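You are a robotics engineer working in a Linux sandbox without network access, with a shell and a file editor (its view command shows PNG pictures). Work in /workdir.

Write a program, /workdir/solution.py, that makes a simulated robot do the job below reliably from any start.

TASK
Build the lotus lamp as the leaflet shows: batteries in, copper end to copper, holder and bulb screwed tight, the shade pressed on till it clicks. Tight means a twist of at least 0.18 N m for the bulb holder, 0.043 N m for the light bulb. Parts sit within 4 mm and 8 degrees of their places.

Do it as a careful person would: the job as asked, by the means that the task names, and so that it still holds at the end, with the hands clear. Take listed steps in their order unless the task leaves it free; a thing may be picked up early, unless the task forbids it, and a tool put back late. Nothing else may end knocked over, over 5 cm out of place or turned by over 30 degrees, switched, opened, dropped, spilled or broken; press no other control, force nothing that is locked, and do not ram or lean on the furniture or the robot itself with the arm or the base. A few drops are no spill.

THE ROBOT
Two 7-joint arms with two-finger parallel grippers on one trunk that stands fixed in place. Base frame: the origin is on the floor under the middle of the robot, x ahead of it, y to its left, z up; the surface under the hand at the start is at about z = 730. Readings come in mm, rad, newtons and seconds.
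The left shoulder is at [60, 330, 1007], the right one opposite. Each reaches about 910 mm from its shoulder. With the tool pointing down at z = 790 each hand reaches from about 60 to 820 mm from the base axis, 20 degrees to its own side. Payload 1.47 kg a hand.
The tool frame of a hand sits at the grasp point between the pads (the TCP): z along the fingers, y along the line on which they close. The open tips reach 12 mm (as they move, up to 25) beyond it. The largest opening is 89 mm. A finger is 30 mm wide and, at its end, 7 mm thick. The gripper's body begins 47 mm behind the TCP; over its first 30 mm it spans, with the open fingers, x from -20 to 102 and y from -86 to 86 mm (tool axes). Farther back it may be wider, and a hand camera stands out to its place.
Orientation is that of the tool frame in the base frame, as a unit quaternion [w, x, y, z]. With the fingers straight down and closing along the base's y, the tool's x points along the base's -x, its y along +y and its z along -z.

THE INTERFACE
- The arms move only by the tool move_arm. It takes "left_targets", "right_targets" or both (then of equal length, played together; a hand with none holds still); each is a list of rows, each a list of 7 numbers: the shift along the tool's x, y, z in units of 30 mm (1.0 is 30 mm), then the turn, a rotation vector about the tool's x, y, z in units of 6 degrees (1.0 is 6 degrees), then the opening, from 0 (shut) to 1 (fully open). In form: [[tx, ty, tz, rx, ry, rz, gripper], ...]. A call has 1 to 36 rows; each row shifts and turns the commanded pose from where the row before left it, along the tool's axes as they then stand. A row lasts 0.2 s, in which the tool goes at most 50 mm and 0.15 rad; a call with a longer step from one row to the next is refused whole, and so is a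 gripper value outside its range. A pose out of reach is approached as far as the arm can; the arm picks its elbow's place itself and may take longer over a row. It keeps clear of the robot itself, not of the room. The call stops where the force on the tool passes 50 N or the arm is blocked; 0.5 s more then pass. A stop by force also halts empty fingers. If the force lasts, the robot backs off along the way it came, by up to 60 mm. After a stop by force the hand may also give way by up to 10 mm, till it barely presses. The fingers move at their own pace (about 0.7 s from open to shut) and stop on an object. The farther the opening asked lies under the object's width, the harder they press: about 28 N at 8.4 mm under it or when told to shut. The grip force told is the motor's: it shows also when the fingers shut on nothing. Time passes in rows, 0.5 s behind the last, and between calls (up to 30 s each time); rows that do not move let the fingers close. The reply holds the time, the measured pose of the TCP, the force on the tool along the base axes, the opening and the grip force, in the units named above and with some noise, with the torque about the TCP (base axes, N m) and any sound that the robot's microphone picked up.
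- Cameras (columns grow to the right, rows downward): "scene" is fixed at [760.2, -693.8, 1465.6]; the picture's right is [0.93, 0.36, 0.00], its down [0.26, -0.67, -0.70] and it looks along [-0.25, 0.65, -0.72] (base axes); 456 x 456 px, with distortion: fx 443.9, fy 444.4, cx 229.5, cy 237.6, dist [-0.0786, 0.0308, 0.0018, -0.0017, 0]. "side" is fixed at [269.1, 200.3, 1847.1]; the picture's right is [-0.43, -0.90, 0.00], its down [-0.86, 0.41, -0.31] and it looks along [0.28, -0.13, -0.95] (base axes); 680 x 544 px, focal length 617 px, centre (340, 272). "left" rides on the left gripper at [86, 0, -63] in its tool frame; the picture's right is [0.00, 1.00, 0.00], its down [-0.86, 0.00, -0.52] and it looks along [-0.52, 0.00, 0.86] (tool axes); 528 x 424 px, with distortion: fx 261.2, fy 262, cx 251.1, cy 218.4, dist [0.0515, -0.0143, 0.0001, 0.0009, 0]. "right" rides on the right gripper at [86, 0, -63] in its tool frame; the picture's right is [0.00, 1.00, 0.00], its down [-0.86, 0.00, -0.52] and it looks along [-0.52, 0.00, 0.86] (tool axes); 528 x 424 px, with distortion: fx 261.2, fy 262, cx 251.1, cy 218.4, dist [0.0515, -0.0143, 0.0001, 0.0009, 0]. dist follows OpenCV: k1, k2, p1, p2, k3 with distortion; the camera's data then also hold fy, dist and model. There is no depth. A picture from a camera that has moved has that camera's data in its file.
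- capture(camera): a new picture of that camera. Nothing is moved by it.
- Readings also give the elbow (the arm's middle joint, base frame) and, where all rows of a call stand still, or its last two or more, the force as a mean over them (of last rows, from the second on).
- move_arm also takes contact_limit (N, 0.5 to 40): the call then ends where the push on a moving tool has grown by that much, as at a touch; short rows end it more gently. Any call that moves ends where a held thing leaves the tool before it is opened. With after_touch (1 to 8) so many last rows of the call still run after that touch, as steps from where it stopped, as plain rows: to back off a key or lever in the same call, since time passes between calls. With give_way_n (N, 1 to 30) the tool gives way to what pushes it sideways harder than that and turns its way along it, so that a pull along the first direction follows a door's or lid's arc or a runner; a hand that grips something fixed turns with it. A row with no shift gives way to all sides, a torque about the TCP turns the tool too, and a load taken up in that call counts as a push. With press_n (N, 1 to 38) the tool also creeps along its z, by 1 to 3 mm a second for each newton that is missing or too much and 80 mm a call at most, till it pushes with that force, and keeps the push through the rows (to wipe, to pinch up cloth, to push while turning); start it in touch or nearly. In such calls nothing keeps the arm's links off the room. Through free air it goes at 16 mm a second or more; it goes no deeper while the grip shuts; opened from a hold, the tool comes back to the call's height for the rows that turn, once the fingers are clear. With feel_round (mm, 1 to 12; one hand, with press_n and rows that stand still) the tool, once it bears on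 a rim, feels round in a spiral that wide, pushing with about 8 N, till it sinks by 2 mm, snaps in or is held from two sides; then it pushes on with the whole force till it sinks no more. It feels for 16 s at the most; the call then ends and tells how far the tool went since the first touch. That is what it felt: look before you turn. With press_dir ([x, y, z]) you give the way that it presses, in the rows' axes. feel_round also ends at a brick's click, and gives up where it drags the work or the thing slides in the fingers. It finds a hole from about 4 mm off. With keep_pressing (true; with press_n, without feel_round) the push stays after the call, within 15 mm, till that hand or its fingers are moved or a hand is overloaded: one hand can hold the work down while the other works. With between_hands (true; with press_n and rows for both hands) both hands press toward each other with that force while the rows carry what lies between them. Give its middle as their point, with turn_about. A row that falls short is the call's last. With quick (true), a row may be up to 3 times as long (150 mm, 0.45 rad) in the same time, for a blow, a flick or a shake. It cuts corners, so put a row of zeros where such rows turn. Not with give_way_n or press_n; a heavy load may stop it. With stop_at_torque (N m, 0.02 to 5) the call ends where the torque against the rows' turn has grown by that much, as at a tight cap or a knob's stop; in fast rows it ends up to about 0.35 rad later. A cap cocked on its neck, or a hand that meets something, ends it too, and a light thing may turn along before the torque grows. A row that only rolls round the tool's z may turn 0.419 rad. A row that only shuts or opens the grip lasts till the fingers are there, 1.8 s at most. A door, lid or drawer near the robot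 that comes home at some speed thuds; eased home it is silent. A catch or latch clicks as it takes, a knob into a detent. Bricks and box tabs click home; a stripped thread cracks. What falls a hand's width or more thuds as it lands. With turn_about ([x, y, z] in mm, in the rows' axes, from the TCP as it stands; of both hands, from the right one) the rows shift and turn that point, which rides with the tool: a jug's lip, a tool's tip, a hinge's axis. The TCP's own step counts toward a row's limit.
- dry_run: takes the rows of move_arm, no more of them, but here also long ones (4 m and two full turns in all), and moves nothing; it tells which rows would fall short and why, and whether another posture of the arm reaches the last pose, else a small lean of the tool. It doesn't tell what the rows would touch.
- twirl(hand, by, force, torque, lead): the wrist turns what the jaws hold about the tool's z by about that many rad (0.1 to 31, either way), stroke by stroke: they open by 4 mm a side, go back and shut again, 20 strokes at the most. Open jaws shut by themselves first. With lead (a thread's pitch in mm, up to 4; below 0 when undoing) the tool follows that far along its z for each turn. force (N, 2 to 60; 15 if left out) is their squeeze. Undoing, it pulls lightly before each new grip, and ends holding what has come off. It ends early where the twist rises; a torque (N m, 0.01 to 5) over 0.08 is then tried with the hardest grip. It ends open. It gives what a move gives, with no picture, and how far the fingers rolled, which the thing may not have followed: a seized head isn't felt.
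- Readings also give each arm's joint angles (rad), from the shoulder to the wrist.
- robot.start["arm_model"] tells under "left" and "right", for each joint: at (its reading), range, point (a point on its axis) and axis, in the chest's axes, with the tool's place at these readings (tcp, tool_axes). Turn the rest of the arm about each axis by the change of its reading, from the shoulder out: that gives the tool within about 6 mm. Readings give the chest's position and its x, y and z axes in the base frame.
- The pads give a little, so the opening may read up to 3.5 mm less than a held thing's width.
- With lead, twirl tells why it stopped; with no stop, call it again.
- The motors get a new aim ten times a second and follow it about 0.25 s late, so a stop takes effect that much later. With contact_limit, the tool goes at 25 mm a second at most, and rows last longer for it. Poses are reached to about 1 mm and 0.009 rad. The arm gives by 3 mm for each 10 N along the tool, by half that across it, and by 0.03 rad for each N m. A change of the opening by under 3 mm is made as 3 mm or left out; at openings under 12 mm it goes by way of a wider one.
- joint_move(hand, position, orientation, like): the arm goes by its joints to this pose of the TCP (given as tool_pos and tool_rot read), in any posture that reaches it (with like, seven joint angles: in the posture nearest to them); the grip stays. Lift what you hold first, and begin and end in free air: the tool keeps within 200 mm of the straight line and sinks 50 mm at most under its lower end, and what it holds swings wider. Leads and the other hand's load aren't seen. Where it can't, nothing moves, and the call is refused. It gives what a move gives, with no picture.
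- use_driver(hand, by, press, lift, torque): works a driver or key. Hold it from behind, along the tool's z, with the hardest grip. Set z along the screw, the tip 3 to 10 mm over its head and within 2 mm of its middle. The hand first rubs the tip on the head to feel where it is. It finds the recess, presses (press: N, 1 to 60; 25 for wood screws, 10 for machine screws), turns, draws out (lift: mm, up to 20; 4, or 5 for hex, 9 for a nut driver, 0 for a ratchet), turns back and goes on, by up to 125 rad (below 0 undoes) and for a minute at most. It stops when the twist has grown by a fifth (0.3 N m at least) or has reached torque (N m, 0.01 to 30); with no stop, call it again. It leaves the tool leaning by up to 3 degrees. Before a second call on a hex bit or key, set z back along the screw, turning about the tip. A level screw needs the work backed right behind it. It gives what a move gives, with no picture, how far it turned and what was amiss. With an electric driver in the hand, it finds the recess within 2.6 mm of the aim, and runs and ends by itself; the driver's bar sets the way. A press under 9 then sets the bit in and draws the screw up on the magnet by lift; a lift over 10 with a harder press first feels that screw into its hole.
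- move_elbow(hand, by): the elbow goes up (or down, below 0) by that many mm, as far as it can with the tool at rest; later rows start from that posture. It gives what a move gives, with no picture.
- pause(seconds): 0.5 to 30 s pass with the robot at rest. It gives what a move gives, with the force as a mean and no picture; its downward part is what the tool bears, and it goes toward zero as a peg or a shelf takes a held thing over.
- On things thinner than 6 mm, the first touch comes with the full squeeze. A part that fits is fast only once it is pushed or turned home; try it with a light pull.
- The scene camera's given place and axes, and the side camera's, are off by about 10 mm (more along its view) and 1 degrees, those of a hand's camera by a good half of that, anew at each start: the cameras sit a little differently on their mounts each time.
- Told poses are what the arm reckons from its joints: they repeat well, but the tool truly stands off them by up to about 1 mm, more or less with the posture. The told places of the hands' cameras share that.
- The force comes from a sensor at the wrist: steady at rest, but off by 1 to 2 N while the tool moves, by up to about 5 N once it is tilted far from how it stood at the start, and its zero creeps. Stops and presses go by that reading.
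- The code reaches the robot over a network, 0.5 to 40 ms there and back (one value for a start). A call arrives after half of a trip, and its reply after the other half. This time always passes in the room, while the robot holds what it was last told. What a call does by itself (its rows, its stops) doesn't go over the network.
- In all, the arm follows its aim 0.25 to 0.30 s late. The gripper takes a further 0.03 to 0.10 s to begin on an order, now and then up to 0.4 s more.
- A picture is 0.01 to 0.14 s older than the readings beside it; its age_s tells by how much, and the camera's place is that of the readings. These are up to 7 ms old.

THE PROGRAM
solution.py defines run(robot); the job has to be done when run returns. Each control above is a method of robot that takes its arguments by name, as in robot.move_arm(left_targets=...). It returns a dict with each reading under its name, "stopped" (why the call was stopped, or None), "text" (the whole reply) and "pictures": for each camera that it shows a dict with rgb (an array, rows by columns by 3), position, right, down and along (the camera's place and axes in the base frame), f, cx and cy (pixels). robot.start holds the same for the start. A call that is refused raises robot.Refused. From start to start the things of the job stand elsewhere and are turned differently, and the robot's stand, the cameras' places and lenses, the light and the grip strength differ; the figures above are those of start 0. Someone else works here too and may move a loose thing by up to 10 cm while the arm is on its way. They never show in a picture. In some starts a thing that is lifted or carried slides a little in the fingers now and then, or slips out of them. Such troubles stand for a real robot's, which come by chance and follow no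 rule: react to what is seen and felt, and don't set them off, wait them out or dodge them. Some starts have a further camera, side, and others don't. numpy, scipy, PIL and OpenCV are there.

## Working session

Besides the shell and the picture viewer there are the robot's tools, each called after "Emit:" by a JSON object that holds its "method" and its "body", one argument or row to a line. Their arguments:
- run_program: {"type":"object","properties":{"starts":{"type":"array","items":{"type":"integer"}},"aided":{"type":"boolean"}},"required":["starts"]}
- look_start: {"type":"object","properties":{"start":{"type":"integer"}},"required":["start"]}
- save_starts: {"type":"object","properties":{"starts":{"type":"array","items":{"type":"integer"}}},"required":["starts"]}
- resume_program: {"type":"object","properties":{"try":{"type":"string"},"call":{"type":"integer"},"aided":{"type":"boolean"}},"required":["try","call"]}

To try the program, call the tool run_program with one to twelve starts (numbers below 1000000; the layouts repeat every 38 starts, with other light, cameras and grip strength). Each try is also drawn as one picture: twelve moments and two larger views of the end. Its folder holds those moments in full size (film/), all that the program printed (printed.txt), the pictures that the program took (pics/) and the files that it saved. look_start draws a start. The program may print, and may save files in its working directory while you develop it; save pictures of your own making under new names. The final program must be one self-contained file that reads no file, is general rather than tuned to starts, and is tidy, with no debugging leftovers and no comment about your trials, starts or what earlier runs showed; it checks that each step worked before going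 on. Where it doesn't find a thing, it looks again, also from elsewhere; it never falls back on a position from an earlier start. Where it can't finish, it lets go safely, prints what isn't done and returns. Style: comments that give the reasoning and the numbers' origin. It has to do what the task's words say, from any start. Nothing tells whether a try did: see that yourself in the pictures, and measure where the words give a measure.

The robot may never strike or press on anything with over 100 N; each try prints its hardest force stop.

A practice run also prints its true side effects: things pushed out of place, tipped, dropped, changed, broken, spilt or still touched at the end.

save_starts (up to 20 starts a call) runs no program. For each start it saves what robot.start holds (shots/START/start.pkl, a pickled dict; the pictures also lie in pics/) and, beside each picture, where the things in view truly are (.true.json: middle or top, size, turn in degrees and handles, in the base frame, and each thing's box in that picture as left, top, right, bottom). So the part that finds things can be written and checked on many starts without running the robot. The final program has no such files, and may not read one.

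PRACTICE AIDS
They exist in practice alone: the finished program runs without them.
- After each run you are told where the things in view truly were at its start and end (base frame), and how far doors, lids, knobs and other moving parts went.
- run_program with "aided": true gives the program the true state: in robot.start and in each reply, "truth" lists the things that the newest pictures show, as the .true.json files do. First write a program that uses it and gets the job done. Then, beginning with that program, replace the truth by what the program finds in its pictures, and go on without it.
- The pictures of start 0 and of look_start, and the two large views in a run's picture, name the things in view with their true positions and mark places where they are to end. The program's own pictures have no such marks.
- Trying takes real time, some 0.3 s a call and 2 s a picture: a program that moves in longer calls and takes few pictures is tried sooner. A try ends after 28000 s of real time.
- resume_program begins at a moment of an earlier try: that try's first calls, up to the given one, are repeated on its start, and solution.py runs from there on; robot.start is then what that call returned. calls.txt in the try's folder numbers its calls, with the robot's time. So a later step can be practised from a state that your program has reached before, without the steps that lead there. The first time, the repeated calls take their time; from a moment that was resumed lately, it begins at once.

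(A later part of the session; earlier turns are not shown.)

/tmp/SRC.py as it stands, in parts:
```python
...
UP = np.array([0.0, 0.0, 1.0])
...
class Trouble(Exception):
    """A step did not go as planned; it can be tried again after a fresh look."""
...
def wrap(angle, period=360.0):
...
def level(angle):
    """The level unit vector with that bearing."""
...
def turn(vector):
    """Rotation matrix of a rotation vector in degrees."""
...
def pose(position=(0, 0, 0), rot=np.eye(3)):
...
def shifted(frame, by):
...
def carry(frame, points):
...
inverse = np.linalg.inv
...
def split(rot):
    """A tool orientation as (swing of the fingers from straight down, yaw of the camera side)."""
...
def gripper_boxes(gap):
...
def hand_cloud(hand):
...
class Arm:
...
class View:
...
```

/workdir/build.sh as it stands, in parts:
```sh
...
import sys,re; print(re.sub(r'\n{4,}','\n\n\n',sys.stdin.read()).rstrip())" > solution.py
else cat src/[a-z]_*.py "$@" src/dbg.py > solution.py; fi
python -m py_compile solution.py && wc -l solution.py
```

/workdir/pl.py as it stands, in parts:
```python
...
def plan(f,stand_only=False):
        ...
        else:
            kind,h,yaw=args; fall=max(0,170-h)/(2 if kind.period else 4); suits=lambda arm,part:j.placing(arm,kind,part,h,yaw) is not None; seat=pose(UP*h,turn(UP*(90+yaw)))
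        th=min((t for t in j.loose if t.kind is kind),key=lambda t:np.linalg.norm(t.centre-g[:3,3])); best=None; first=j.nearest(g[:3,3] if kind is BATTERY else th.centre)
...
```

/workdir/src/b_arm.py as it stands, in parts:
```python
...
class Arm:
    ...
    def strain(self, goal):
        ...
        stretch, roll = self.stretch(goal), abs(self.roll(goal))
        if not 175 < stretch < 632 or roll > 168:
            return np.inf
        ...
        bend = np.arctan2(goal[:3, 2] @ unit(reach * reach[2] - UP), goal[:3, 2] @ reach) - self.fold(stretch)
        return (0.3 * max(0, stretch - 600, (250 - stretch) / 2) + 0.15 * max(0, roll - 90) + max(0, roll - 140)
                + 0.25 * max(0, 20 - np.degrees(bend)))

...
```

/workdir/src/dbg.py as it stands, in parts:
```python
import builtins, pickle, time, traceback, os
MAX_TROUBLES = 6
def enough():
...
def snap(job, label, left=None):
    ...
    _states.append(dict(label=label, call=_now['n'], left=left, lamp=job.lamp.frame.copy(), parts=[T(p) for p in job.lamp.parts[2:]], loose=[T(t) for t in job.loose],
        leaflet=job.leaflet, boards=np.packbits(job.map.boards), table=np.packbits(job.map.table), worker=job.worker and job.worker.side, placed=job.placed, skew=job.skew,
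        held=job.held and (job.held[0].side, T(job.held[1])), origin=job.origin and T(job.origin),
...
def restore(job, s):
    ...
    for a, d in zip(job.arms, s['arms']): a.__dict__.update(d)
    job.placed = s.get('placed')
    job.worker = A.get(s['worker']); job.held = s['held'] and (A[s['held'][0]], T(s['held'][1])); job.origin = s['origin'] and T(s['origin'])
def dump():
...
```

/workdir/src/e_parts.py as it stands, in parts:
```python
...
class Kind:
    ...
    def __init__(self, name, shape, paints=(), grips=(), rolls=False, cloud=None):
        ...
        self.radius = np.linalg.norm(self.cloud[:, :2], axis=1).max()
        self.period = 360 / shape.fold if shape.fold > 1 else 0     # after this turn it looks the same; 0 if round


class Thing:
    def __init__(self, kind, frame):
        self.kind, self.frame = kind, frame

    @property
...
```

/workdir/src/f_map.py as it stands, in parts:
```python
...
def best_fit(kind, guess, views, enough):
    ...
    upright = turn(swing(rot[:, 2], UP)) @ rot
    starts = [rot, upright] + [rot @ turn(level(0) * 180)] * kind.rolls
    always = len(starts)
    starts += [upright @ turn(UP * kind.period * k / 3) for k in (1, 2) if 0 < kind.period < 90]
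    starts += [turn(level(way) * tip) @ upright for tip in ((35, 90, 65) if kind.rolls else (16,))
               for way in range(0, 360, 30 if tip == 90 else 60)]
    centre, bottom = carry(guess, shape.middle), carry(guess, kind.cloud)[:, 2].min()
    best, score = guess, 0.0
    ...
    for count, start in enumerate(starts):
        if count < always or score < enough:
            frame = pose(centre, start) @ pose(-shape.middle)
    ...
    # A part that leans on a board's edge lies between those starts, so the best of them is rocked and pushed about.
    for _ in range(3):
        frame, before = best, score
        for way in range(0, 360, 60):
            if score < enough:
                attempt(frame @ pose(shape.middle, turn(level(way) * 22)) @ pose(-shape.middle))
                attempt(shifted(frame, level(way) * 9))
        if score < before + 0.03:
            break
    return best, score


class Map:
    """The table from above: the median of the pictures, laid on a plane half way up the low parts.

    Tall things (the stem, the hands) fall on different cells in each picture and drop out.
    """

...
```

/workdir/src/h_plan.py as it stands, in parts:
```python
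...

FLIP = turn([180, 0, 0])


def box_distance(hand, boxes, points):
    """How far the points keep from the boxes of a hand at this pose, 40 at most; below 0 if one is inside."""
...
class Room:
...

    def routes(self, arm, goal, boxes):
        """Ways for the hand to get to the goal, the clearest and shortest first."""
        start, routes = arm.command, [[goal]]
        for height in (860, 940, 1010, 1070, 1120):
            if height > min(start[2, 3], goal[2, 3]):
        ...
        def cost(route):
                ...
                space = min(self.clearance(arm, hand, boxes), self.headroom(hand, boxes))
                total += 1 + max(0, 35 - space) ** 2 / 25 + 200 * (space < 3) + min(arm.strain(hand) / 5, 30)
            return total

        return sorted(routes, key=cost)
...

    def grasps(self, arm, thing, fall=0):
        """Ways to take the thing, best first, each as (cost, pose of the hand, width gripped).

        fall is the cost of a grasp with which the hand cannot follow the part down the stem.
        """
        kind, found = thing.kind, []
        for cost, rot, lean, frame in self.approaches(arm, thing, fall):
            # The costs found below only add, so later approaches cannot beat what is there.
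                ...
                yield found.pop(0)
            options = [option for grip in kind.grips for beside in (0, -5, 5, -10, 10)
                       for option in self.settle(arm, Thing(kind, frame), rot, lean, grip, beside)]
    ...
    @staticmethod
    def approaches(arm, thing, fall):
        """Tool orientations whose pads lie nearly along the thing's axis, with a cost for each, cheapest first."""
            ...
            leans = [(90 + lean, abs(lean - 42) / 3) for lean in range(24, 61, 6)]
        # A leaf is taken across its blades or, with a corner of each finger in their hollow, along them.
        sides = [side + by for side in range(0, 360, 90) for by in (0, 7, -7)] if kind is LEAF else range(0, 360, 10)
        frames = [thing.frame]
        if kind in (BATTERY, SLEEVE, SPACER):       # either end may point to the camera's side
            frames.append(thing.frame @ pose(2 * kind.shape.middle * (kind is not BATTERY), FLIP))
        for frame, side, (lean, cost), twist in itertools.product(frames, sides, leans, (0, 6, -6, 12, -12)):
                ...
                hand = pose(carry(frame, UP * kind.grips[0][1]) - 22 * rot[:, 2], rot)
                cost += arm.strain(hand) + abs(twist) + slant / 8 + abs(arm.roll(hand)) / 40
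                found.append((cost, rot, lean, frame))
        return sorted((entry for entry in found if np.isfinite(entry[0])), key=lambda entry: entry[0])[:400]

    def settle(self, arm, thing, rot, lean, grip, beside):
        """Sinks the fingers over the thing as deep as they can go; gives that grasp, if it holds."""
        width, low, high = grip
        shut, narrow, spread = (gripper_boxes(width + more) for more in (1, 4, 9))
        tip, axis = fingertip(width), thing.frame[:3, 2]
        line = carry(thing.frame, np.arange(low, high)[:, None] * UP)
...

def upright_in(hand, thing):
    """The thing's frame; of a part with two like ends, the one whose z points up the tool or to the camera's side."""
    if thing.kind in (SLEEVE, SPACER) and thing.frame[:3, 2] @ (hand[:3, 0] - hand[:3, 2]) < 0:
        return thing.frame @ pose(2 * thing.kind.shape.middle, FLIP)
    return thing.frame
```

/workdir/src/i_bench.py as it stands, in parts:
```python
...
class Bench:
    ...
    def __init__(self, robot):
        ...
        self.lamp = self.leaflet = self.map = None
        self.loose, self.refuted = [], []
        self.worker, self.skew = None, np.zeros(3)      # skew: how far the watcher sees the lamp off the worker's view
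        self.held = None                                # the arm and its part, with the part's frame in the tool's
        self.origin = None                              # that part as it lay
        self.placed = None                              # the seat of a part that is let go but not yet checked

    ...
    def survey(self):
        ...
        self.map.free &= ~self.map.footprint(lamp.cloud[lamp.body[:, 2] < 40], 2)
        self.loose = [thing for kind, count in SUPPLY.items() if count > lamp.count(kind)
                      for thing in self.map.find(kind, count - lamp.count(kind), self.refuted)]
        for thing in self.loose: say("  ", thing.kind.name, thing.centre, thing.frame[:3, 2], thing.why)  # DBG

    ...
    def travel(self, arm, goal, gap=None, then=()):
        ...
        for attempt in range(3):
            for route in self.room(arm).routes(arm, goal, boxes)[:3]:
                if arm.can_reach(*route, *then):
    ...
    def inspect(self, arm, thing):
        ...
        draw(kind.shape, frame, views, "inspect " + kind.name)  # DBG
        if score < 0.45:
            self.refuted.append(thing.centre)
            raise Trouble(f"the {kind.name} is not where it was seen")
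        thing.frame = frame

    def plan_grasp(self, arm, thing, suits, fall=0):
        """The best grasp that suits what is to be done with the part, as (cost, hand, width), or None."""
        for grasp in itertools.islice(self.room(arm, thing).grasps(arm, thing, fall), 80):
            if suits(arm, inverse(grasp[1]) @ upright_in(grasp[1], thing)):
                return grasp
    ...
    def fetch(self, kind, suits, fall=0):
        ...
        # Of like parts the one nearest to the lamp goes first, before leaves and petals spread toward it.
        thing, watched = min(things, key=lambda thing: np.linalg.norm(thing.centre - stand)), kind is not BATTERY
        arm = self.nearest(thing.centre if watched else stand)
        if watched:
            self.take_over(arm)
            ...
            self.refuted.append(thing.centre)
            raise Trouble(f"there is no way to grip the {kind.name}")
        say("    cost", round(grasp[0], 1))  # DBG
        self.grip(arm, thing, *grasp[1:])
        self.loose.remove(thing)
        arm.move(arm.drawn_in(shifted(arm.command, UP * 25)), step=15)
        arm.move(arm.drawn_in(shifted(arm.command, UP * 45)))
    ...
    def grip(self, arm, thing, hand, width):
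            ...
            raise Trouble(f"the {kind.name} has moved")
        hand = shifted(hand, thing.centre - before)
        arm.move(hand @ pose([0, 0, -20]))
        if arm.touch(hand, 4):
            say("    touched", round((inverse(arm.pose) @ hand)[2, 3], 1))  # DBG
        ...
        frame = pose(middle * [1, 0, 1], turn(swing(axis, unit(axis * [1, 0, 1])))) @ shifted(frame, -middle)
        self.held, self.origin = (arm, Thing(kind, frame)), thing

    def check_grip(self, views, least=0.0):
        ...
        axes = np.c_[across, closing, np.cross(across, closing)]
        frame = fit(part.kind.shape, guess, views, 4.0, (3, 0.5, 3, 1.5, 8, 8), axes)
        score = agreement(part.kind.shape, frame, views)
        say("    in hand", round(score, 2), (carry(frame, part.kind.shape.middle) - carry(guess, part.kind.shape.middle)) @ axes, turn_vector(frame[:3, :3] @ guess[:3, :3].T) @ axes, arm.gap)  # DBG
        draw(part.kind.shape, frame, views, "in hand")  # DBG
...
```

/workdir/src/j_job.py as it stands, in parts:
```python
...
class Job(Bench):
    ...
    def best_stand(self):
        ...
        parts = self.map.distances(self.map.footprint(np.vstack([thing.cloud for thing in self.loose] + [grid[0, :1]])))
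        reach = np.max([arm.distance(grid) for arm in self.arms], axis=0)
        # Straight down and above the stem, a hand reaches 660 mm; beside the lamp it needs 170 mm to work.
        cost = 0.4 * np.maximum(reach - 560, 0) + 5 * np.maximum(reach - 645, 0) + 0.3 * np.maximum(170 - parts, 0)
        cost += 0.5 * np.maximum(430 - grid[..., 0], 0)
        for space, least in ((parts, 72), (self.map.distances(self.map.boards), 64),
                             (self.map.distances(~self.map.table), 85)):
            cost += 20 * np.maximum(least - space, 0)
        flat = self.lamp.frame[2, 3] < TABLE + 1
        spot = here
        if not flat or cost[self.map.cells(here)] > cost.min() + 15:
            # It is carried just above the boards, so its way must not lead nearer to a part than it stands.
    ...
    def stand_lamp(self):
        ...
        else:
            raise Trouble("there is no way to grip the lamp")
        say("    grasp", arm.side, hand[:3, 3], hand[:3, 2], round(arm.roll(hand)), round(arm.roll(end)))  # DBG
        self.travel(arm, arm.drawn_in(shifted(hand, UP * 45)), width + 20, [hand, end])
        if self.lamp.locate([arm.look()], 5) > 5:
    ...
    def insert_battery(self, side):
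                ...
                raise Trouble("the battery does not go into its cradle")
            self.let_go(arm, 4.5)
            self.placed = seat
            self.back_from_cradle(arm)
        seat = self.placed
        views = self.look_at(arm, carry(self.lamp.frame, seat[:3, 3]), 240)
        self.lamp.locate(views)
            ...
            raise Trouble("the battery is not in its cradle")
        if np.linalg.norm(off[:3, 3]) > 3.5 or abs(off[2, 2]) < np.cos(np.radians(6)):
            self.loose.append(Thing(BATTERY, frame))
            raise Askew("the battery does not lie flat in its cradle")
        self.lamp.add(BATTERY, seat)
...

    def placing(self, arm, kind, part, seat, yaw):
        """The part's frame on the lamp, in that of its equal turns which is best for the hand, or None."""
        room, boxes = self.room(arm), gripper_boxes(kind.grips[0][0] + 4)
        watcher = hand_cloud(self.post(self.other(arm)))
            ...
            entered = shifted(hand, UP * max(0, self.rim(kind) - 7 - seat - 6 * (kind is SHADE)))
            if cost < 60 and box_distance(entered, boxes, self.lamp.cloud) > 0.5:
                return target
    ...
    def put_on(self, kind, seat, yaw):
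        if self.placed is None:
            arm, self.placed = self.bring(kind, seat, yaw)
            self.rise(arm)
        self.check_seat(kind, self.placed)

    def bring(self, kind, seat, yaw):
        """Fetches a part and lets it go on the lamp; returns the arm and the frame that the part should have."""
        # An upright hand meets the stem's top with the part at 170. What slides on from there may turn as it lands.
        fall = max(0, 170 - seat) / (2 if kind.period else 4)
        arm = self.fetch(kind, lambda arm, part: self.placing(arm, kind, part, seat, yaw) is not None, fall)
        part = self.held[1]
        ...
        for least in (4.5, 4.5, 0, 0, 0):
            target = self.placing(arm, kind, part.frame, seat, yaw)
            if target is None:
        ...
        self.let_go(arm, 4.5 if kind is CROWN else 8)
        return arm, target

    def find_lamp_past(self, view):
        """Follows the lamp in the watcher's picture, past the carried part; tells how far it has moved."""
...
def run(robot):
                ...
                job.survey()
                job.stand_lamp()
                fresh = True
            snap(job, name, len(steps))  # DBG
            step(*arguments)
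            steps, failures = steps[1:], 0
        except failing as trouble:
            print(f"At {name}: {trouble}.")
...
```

View /workdir/v.png

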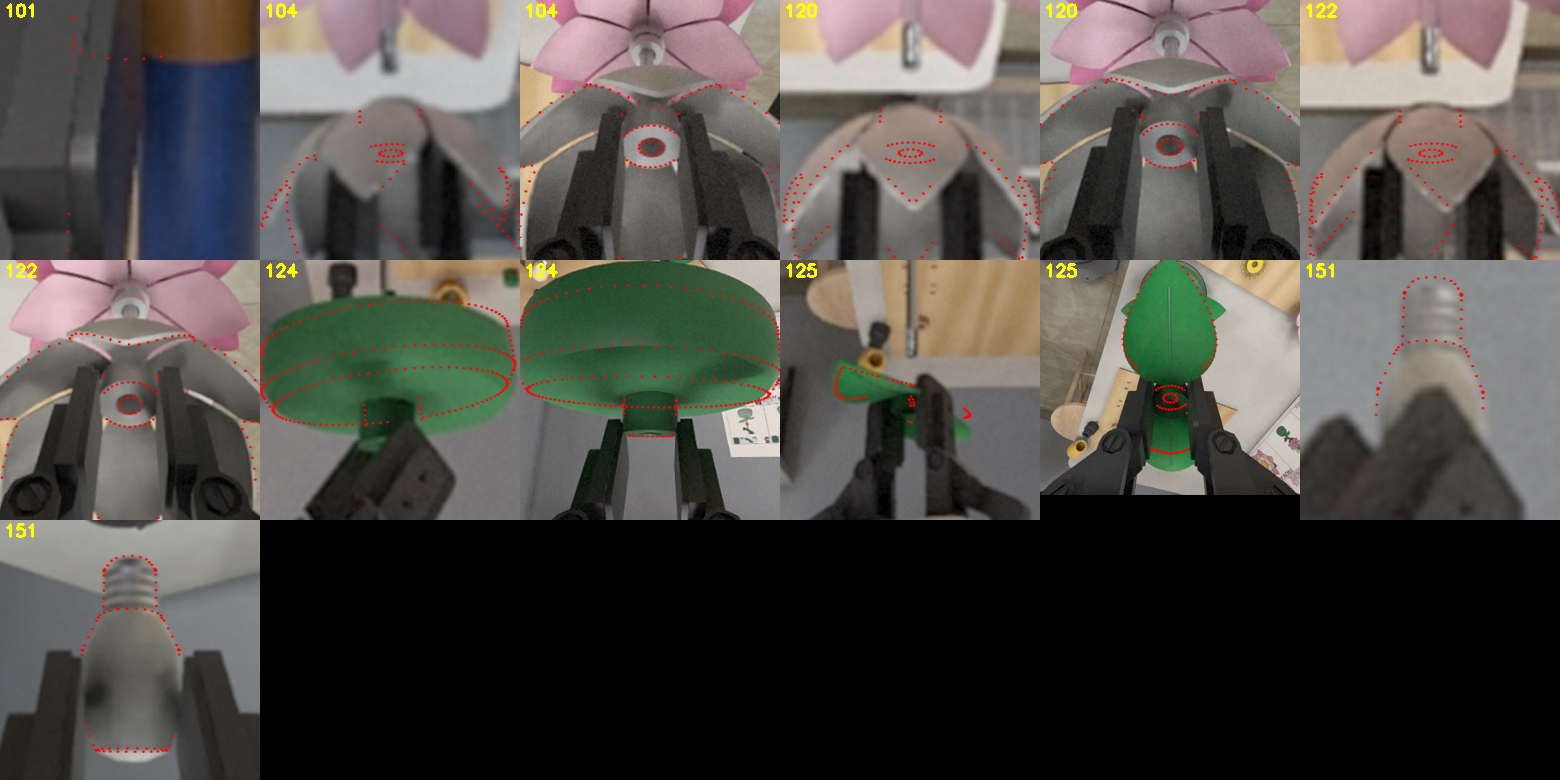

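```bash
cd /workdir && grep -n "^   [a-z]\|stand\|TROUBLE\|^== " runs/035_start141/log.txt | sed -n '/leaf pair at 70/,/sleeve at 110/p' | cut -c1-150 | grep -v "petal\|spacer\|crown\|calyx\|wooden\|shade\|bulb"; python res.py 035_start128 | sed -n 5,12p
```

```text
126:== the leaf pair at 70 mm at 427 s, call 252, real 629
147:!! TROUBLE the fingers did not close on the leaf pair ['put_on:1655', 'check_seat:1763', 'set_right:1774', 'grip:1376']
148:== the leaf pair at 70 mm at 517 s, call 290, real 762
152:   leaf pair [819.3  -96.19 740.89] [ 0.08 -0.04  1.  ] (0.72, 0.93)
153:   leaf pair [851.03 -26.18 755.62] [-0.1  -0.34  0.94] (0.29, 0.43)
158:   stem sleeve [ 666.37 -156.86  742.2 ] [-0.01  0.02  1.  ] (0.59, 0.97)
159:   stem sleeve [476.65 -55.57 736.55] [ 0.26 -0.17  0.95] (0.45, 0.73)
165:  stand [529.89  25.68 730.01] -121 -> [532. 108. 730.] -121
178:== the stem sleeve at 82 mm at 647 s, call 371, real 917
193:== the leaf pair at 98 mm at 698 s, call 407, real 975
195:!! TROUBLE the leaf pair is not where it was seen ['put_on:1653', 'bring:1661', 'fetch:1326', 'inspect:1306']
196:== the leaf pair at 98 mm at 708 s, call 413, real 985
200:   leaf pair [819.13 -96.19 740.98] [ 0.08 -0.04  1.  ] (0.72, 0.94)
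205:   stem sleeve [ 666.22 -156.7   742.25] [ 0.01 -0.01 -1.  ] (0.59, 0.97)
211:  stand [531.14 109.6  730.  ] -121 -> [532.  30. 730.] -121
232:== the stem sleeve at 110 mm at 841 s, call 505, real 1144
4 183 the foot cover at 14 mm
5 221 the stem sleeve at 54 mm
6 249 the leaf pair at 70 mm
7 263 TROUBLE the hand cannot reach the lamp with the leaf pair
8 310 the leaf pair at 70 mm
9 333 TROUBLE the hand cannot reach the lamp with the leaf pair
10 380 the leaf pair at 70 mm
11 417 the stem sleeve at 82 mm
```

```bash
cd /workdir && cat > t38.py <<'E'
from st import *
D=load('035_start128'); j=job_of(D,7); arm,part=j.held; part=part.frame; kind=LEAF; seat,yaw=70,60
print(part.round(2), j.lamp.frame[:3,3])
room, boxes = j.room(arm), gripper_boxes(kind.grips[0][0] + 4)
watcher = hand_cloud(j.post(j.other(arm)))
for spin in np.arange(0, 360, kind.period or 10):
    target = pose(UP * seat, turn(UP * (90 + yaw + spin)))
    hand = j.lamp.frame @ target @ inverse(part)
    high = shifted(hand, UP * (j.lamp.top + 15 - seat))
    entered = shifted(hand, UP * max(0, j.rim(kind) - 7 - seat))
    print(arm.strain(high),arm.stretch(high),arm.roll(high),abs(wrap(split(hand[:3, :3])[1] + 90 * arm.sign)) / 15,box_distance(high, boxes, watcher),box_distance(entered, boxes, j.lamp.cloud))
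E
python t38.py
```

```text
[[-0.77 -0.01 -0.64 15.18]
 [-0.01  1.    0.    0.  ]
 [ 0.64  0.01 -0.77 29.86]
 [ 0.    0.    0.    1.  ]] [483.91 141.8  730.  ]
inf 775.0468761132846 -11.469273999810355 3.5701780166378865 40.0 8.857918091761173
inf 437.36203539618816 168.2208008916619 8.427217920922146 40.0 8.857918091761142
```

```bash
cd /workdir && for f in runs/035*/log.txt; do awk -v r=${f:14:3} '/^== /{k=$3" "$4} /grasp/{g=$0; sub(/.*in part/,"",g)} /touched/{t=$2} /then/{th=$2; getline; if (k !~ /leaf/) print r,k,g,"touched",t,th,$1,$2}' $f; done; grep -h "SEAT" runs/035*/log.txt | grep "petal\|calyx" | awk '{v=$NF; gsub(/\]/,"",v); if (v=="") v=$(NF-1); printf "%s:%s ", $2, v}'
```

```text
120 medium petal  [-0.  -0.  34.4] [ 0.  0. -1.] touched 1.7 0.8 gap 20.3
120 small petal  [ 0.   0.  35.4] [ 0. -0. -1.] touched 5.0 3.0 gap 21.1
122 small petal  [ 0.   0.  35.4] [-0.  0. -1.] touched 4.2 1.6 gap 21.3
122 small petal  [ 0.   0.  35.4] [ 0. -0. -1.] touched 5.4 2.7 gap 21.3
122 small petal  [ 0.   0.  35.4] [-0. -0. -1.] touched 5.0 2.7 gap 21.3
124 medium petal  [ 0.  -0.  34.4] [-0.  0. -1.] touched 0.8 0.4 gap 21.2
124 small petal  [-0.   0.  35.4] [-0. -0. -1.] touched 4.2 2.3 gap 21.2
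125 medium petal  [-0.   0.  34.4] [-0. -0. -1.] touched 1.4 1.0 gap 22.1
125 small petal  [-0.   0.  35.4] [ 0.  0. -1.] touched 5.0 2.9 gap 21.3
126 small petal  [ 0.  -0.  35.4] [-0. -0. -1.] touched 4.0 2.2 gap 21.2
128 small petal  [ 0.   0.  35.4] [-0. -0. -1.] touched 4.0 1.9 gap 21.3
129 stem sleeve  [ 1.19  6.76 32.23] [-0.11 -0.63 -0.77] touched 4.5 4.2 gap 17.7
129 small petal  [ 0.   0.  35.4] [ 0.  0. -1.] touched 5.0 2.4 gap 21.2
137 calyx at  [-3.36 -1.22 36.2 ] [ 0.47  0.17 -0.87] touched 1.4 1.6 gap 24.5
137 small petal  [ 0.   0.  35.4] [-0. -0. -1.] touched 4.0 1.9 gap 22.0
139 stem sleeve  [-17.55  10.13   8.5 ] [ 0.87 -0.5  -0.  ] touched 4.9 0.1 gap 16.8
141 small petal  [ 0.  -0.  35.4] [ 0.  0. -1.] touched 4.3 2.3 gap 21.1
151 small petal  [-0.  -0.  35.4] [-0. -0. -1.] touched 5.5 3.8 gap 22.0
151 shade at  [-12.08   0.    29.5 ] [ 1. -0. -0.] touched 3.1 3.2 gap 43.2
calyx:-3.53 large:1.19 medium:4.2 medium:-3.15 small:-3.14 calyx:-1.55 large:1.77 medium:1.17 small:-4.42 small:-5.56 small:-1.58 calyx:-3.04 large:1.8 medium:-2.69 small:-1.01 calyx:6.68 calyx:0.27 large:0.18 medium:-0.29 small:0.5 calyx:-1.72 large:1.49 medium:1. small:0.2 calyx:-7.25 calyx:0.63 large:47.85 large:-0.76 medium:-1.28 small:-0.12 calyx:5.74 calyx:0.97 large:1.8 medium:-0.08 small:3.91 calyx:-7.2 calyx:-0.44 large:4.18 large:0.69 medium:-0.18 small:-0.02 calyx:-0.72 large:-0.71 medium:1.83 small:-0.01 calyx:3.94 large:-3.42 medium:2.49 small:-0.05 
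```

```bash
cd /workdir && cat > /tmp/e.py <<'E'
import sys; sys.path.insert(0,'/workdir')
from sub import sub
# --- best_fit
sub('src/f_map.py','''    starts = [rot, upright] + [rot @ turn(level(0) * 180)] * kind.rolls
    always = len(starts)
    starts += [upright @ turn(UP * kind.period * k / 3) for k in (1, 2) if 0 < kind.period < 90]
    starts += [turn(level(way) * tip) @ upright for tip in ((35, 90, 65) if kind.rolls else (16,))
               for way in range(0, 360, 30 if tip == 90 else 60)]
''','''    starts = [rot, upright] + [upright @ turn(UP * kind.period * k / 3) for k in (1, 2) if 0 < kind.period < 90]
    starts += [turn(level(way) * tip) @ upright for tip in ((35, 90, 115, 65) if kind.rolls else (16,))
               for way in range(0, 360, 30 if tip >= 90 else 60)]
''')
sub('src/f_map.py','''        if count < always or score < enough:''','''        if count < 2 or score < enough:''')
sub('src/f_map.py','''    for _ in range(3):
        frame, before = best, score
        for way in range(0, 360, 60):
            if score < enough:
                attempt(frame @ pose(shape.middle, turn(level(way) * 22)) @ pose(-shape.middle))
                attempt(shifted(frame, level(way) * 9))
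        if score < before + 0.03:
            break
    return best, score
''','''    for _ in range(3):
        frame, before = best, score
        if kind.rolls:
            attempt(kind.reversed(frame))
        for way in range(0, 360, 60):
            if score < enough:
                attempt(frame @ pose(shape.middle, turn(level(way) * 22)) @ pose(-shape.middle))
                attempt(shifted(frame, level(way) * 9))
        if score < before + 0.03:
            break
    if kind is BATTERY:     # colour tells its ends apart more surely than edges do
        ends = carry(best, np.array([[UP * z * end for z in range(13, 21)] for end in (1, -1)]))
        warmth = sum(view.sample(view.tones, ends)[..., 2].sum(1) for view in views)
        best = best if warmth[0] > warmth[1] else kind.reversed(best)
    return best, score
''')
sub('src/e_parts.py','''# after this turn it looks the same; 0 if round
''','''# after this turn it looks the same; 0 if round

    def reversed(self, frame):
        """The part's frame with its ends changed round, so that its widest stretch stays in place."""
        radius, height = self.shape.profile.T
        return frame @ pose(2 * UP * height[radius > 0.95 * radius.max()].mean(), turn([180, 0, 0]))
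''')
sub('src/h_plan.py','''FLIP = turn([180, 0, 0])


''','')
sub('src/h_plan.py','''            frames.append(thing.frame @ pose(2 * kind.shape.middle * (kind is not BATTERY), FLIP))''','''            frames.append(kind.reversed(thing.frame))''')
sub('src/h_plan.py','''        return thing.frame @ pose(2 * thing.kind.shape.middle, FLIP)''','''        return thing.kind.reversed(thing.frame)''')
# --- leaves and missed grasps
sub('src/h_plan.py','''    def grasps(self, arm, thing, fall=0):''','''    def grasps(self, arm, thing, fall=0, missed=()):''')
sub('src/h_plan.py','''        fall is the cost of a grasp with which the hand cannot follow the part down the stem.
''','''        fall is the cost of a grasp with which the hand cannot follow the part down the stem;
        missed are the orientations of grasps that have failed on this thing.
''')
sub('src/h_plan.py','''self.approaches(arm, thing, fall):''','''self.approaches(arm, thing, fall, missed):''')
sub('src/h_plan.py','''for beside in (0, -5, 5, -10, 10)''','''for beside in (0, -5, 5, -10, 10, -13, 13)''')
sub('src/h_plan.py','''    def approaches(arm, thing, fall):''','''    def approaches(arm, thing, fall, missed):''')
sub('src/h_plan.py','''        # A leaf is taken across its blades or, with a corner of each finger in their hollow, along them.
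''','''        # A leaf is taken across its blades or, less surely, with a corner of each finger in their hollow.
''')
sub('src/h_plan.py','''                cost += arm.strain(hand) + abs(twist) + slant / 8 + abs(arm.roll(hand)) / 40
''','''                cost += arm.strain(hand) + abs(twist) + slant / 8 + abs(arm.roll(hand)) / 40
                cost += 25 * along_blades(thing, rot) + 40 * sum(np.trace(rot.T @ old) > 2.8 for old in missed)
''')
sub('src/h_plan.py','''        width, low, high = grip
''','''        width, low, high = grip
        low = 6 if along_blades(thing, rot) else low        # the height of the blades' roots
''')
sub('src/h_plan.py','''def upright_in(hand, thing):''','''def along_blades(thing, rot):
    return thing.kind is LEAF and abs(rot[:, 1] @ thing.frame[:3, 0]) > 0.5


def upright_in(hand, thing):''')
# --- low carrying
sub('src/h_plan.py','''    def routes(self, arm, goal, boxes):
        """Ways for the hand to get to the goal, the clearest and shortest first."""
        start, routes = arm.command, [[goal]]
''','''    def routes(self, arm, goal, boxes, laden):
        """Ways for the hand to get to the goal, the clearest and shortest first. A load is best carried low."""
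        start, routes = arm.command, [[goal]]
        way = (goal - start)[:3, 3]
        if laden and way[2] > 60:
            routes += [[shifted(goal, -way * [short, short, 1]), goal] for short in (0, 0.3, 0.6)]
''')
sub('src/h_plan.py','''                total += 1 + max(0, 35 - space) ** 2 / 25 + 200 * (space < 3) + min(arm.strain(hand) / 5, 30)
''','''                total += 1 + max(0, 35 - space) ** 2 / 25 + 200 * (space < 3) + min(arm.strain(hand) / 5, 30)
                total += laden * max(0, hand[2, 3] - start[2, 3]) / 40
''')
sub('src/i_bench.py','''.routes(arm, goal, boxes)[:3]:''','''.routes(arm, goal, boxes, self.holds(arm))[:4]:''')
# --- strain
sub('src/b_arm.py','''        if not 175 < stretch < 632 or roll > 168:''','''        if not 175 < stretch < 638 or roll > 172:''')
sub('src/b_arm.py','''        return (0.3 * max(0, stretch - 600, (250 - stretch) / 2) + 0.15 * max(0, roll - 90) + max(0, roll - 140)
                + 0.25 * max(0, 20 - np.degrees(bend)))''','''        return (0.3 * max(0, stretch - 600, (250 - stretch) / 2) + 6 * max(0, stretch - 630)
                + 0.15 * max(0, roll - 90) + max(0, roll - 140, 4 * (roll - 157))
                + 0.25 * max(0, 20 - np.degrees(bend)))''')
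sub('src/j_job.py','''    def placing(self, arm, kind, part, seat, yaw):
        """The part's frame on the lamp, in that of its equal turns which is best for the hand, or None."""
''','''    def placing(self, arm, kind, part, seat, yaw, reserve):
        """The part's frame on the lamp, in that of its equal turns which is best for the hand, or None.

        With reserve, room is left for a part that comes to sit a little otherwise in the fingers than planned.
        """
''')
sub('src/j_job.py','''turn(UP * (90 + yaw + spin)))''','''turn(UP * (yaw + spin - 90)))''')
sub('src/j_job.py','''            if cost < 60 and box_distance(entered, boxes, self.lamp.cloud) > 0.5:''','''            if cost < (55 if reserve else 120) and box_distance(entered, boxes, self.lamp.cloud) > reserve - 0.5:''')
sub('src/j_job.py','''self.placing(arm, kind, part, seat, yaw) is not None, fall)''','''self.placing(arm, kind, part, seat, yaw, True) is not None, fall)''')
sub('src/j_job.py','''            target = self.placing(arm, kind, part.frame, seat, yaw)''','''            target = self.placing(arm, kind, part.frame, seat, yaw, False)''')
sub('pl.py','j.placing(arm,kind,part,h,yaw)','j.placing(arm,kind,part,h,yaw,True)')
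sub('pl.py','turn(UP*(90+yaw))','turn(UP*(yaw-90))')
# --- bench
sub('src/i_bench.py','''        self.loose, self.refuted = [], []
''','''        self.loose, self.refuted = [], []
        self.missed = []                                # failed tries at the next part: its place, the tool's axes
''')
sub('src/i_bench.py','''# the seat of a part that is let go but not yet checked''','''# a part let go but not yet checked, with its seat on the lamp''')
sub('src/i_bench.py','''        self.loose = [thing for kind, count in SUPPLY.items() if count > lamp.count(kind)
                      for thing in self.map.find(kind, count - lamp.count(kind), self.refuted)]
''','''        used = [part.kind for part in lamp.parts + [self.placed] if part]
        self.loose = [thing for kind, count in SUPPLY.items() if count > used.count(kind)
                      for thing in self.map.find(kind, count - used.count(kind), self.refuted)]
''')
sub('src/i_bench.py','''        if score < 0.45:
            self.refuted''','''        if score < 0.5:
            self.refuted''')
sub('src/i_bench.py','''        for grasp in itertools.islice(self.room(arm, thing).grasps(arm, thing, fall), 80):
''','''        for grasp in itertools.islice(self.room(arm, thing).grasps(arm, thing, fall, self.misses(thing)), 80):
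''')
sub('src/i_bench.py','''    def plan_grasp(self,''','''    def misses(self, thing):
        return [rot for place, rot in self.missed if np.linalg.norm(place - thing.centre) < 25]

    def plan_grasp(self,''')
sub('src/i_bench.py','''        thing, watched = min(things, key=lambda thing: np.linalg.norm(thing.centre - stand)), kind is not BATTERY
        arm = self.nearest(thing.centre if watched else stand)
''','''        thing = min(things, key=lambda thing: (len(self.misses(thing)), np.linalg.norm(thing.centre - stand)))
        watched = kind is not BATTERY
        arm = self.nearest(thing.centre if watched else stand)
        self.missed.append((thing.centre, np.eye(3)))       # it counts as missed till it is in the fingers
''')
sub('src/i_bench.py','''            self.refuted.append(thing.centre)
            raise Trouble(f"there is no way to grip the {kind.name}")
        say("    cost", round(grasp[0], 1))  # DBG
        self.grip(arm, thing, *grasp[1:])
        self.loose.remove(thing)
''','''            raise Trouble(f"there is no way to grip the {kind.name}")
        say("    cost", round(grasp[0], 1))  # DBG
        self.grip(arm, thing, *grasp[1:])
        self.loose.remove(thing)
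''')
sub('src/i_bench.py','''        hand = shifted(hand, thing.centre - before)
''','''        hand = shifted(hand, thing.centre - before)
        self.missed.append((thing.centre, hand[:3, :3]))
''')
sub('src/i_bench.py','''        self.held, self.origin = (arm, Thing(kind, frame)), thing
''','''        self.held, self.origin = (arm, Thing(kind, frame)), thing
''')
sub('src/i_bench.py','''        frame = fit(part.kind.shape, guess, views, 4.0, (3, 0.5, 3, 1.5, 8, 8), axes)
        score = agreement(part.kind.shape, frame, views)
''','''        pivot, frame, score = carry(guess, UP * np.mean(part.kind.grips[0][1:])), guess, -1.0
        # Between the pads it can only slide, and turn about the line on which they close.
        for by in (0, 9, -9, 18, -18, 30, -30):
            start = pose(pivot, turn(closing * by)) @ shifted(guess, -pivot)
            found = fit(part.kind.shape, start, views, 4.0, (3, 0.5, 3, 1.5, 8, 8), axes)
            agreed = agreement(part.kind.shape, found, views)
            if agreed > score + 0.07:
                frame, score = found, agreed
            if score > 0.6:
                break
''')
# --- job
sub('src/j_job.py','''        reach = np.max([arm.distance(grid) for arm in self.arms], axis=0)
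''','''        # Each part needs a hand that reaches both it and the lamp. A hand that only watches stands 100 mm nearer.
        reach = np.max([arm.distance(grid) for arm in self.arms], axis=0) - 100
        for thing in (thing for thing in self.loose if thing.kind is not STAND):
            able = [self.nearest(thing.centre)] + [arm for arm in self.arms if arm.distance(thing.centre) < 600]
            reach = np.maximum(reach, np.min([arm.distance(grid) for arm in able], axis=0))
''')
sub('src/j_job.py','''        cost += 0.5 * np.maximum(430 - grid[..., 0], 0)
''','''        cost += 0.5 * np.maximum(430 - grid[..., 0], 0)
        for place, _ in self.missed:
            cost += np.maximum(170 - np.linalg.norm(grid - place, axis=2), 0)
''')
sub('src/j_job.py','''cost[self.map.cells(here)] > cost.min() + 15:''','''cost[self.map.cells(here)] > cost.min() + (40 if self.lamp.count(BATTERY) else 15):''')
sub('src/j_job.py','''        else:
            raise Trouble("there is no way to grip the lamp")
''','''        else:
            return print("There is no way to grip the lamp, so it stays where it is.")
''')
sub('src/j_job.py','''            self.let_go(arm, 4.5)
            self.placed = seat
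            self.back_from_cradle(arm)
        seat = self.placed
''','''            # A finger that bears on the foot would jam as it opens.
            arm.move(shifted(arm.command, UP * 2), free=False)
            self.let_go(arm, 4.5)
            self.placed = Thing(BATTERY, seat)
            self.back_from_cradle(arm)
        seat = self.placed.frame
''')
sub('src/j_job.py','''or abs(off[2, 2]) < np.cos(np.radians(6)):''','''or off[2, 2] < np.cos(np.radians(6)):''')
sub('src/j_job.py','''"the battery does not lie flat in its cradle"''','''"the battery does not lie right in its cradle"''')
sub('src/j_job.py','''            arm, self.placed = self.bring(kind, seat, yaw)
            self.rise(arm)
        self.check_seat(kind, self.placed)
''','''            self.bring(kind, seat, yaw)
        self.check_seat(kind, self.placed.frame)
''')
sub('src/j_job.py','''        """Fetches a part and lets it go on the lamp; returns the arm and the frame that the part should have."""''','''        """Fetches a part and lets it go on the lamp."""''')
sub('src/j_job.py','''        return arm, target

''','''        self.placed = Thing(kind, target)
        self.rise(arm)

''')
sub('src/j_job.py','''                job.stand_lamp()
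''','''                # A part that is not yet checked, screwed or pressed home must not be shaken or lifted by.
                if job.placed is None and step in (job.insert_battery, job.put_on):
                    job.stand_lamp()
''')
sub('src/j_job.py','''            steps, failures = steps[1:], 0
''','''            steps, failures, job.missed = steps[1:], 0, []
''')
sub('src/dbg.py',"placed=job.placed,","placed=job.placed and T(job.placed), missed=list(job.missed), refuted=list(job.refuted),")
sub('src/dbg.py',"    job.placed = s.get('placed')\n","    job.placed = T(s['placed']) if isinstance(s.get('placed'), tuple) else None; job.missed, job.refuted = list(s.get('missed', [])), list(s.get('refuted', []))\n")
sub('src/dbg.py',"MAX_TROUBLES = 6","MAX_TROUBLES = 9")
E
python /tmp/e.py && ./build.sh && timeout 500 python t36.py | grep -v petal
```

```text
2003 solution.py
122 light bulb 0.34 -> 0.64 [-0.96  0.27 -0.05] [ 379.08 -237.18  740.88] 1.1 s
122 shade 0.58 -> 0.79 [-0.03 -0.9  -0.44] [ 419.48 -322.94  751.61] 0.4 s
122 shade 0.55 -> 0.79 [-0.   -0.9  -0.44] [ 417.36 -323.45  751.54] 0.4 s
124 shade 0.58 -> 0.78 [ 0.01 -0.9  -0.44] [ 549.3  -286.21  750.4 ] 0.4 s
124 shade 0.23 -> 0.25 [-0.99 -0.12 -0.1 ] [ 755.28 -189.86  784.32] 1.0 s
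124 shade 0.19 -> 0.23 [-0.1  -0.21  0.97] [ 770.88 -193.97  766.84] 0.9 s
124 shade 0.21 -> 0.26 [-0.98 -0.2  -0.05] [ 759.54 -196.53  776.38] 1.2 s
124 shade 0.23 -> 0.23 [-0.99 -0.12 -0.01] [ 761.23 -213.63  749.18] 0.9 s
125 light bulb 0.64 -> 0.64 [-0.9   0.43  0.03] [499.75 -57.39 739.78] 0.8 s
137 light bulb 0.26 -> 0.83 [0.64 0.77 0.04] [428.78  68.73 741.  ] 1.0 s
137 light bulb 0.35 -> 0.80 [0.63 0.78 0.02] [429.08  69.04 742.46] 0.6 s
137 light bulb 0.28 -> 0.83 [0.64 0.77 0.04] [429.02  68.52 740.82] 1.0 s
141 leaf pair 0.33 -> 0.35 [-0.15 -0.23  0.96] [855.86 -28.58 752.15] 0.4 s
```

```bash
cd /workdir && ls && wc -l src/*.py && cat build.sh && ls runs | tail -15
```

```text
__pycache__
ba.py
build.sh
cal1.py
cal2.py
cal3.py
crops.py
dev
fit0.py
geo.py
lay.py
leaf.py
leaf2.py
learn.py
lg.sh
mont.py
off.py
ortho.py
pb.py
pics
pl.py
res.py
runs
sc.py
shots
solution.py
src
st.py
start0
sub.py
sv.py
t1.py
t10.py
t11.py
t12.py
t13.py
t14.py
t15.py
t2.py
t20.py
t21.py
t22.py
t23.py
t24.py
t25.py
t26.py
t27.py
t28.py
t29.py
t3.py
t30.py
t31.py
t32.py
t33.py
t34.py
t35.py
t36.py
t37.py
t38.py
t4.py
t5.py
t6.py
t7.py
t8.py
t9.py
tab.py
tmp
tru.py
v.png
v1.png
v2.png
zoomg.py
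    83 src/a_base.py
   227 src/b_arm.py
    63 src/c_view.py
   237 src/d_fit.py
    82 src/dbg.py
    98 src/e_parts.py
   207 src/f_map.py
   109 src/g_lamp.py
   141 src/h_plan.py
   324 src/i_bench.py
   432 src/j_job.py
  2003 total
#!/bin/bash
# build.sh [final] [extra files]
cd /workdir
if [ "$1" = final ]; then cat src/[a-z]_*.py | grep -v '# DBG$' | python -c "
import sys,re; print(re.sub(r'\n{4,}','\n\n\n',sys.stdin.read()).rstrip())" > solution.py
else cat src/[a-z]_*.py "$@" src/dbg.py > solution.py; fi
python -m py_compile solution.py && wc -l solution.py
034_start102
034_start103
034_start104
035_start120
035_start121
035_start122
035_start124
035_start125
035_start126
035_start128
035_start129
035_start137
035_start139
035_start141
035_start151
```

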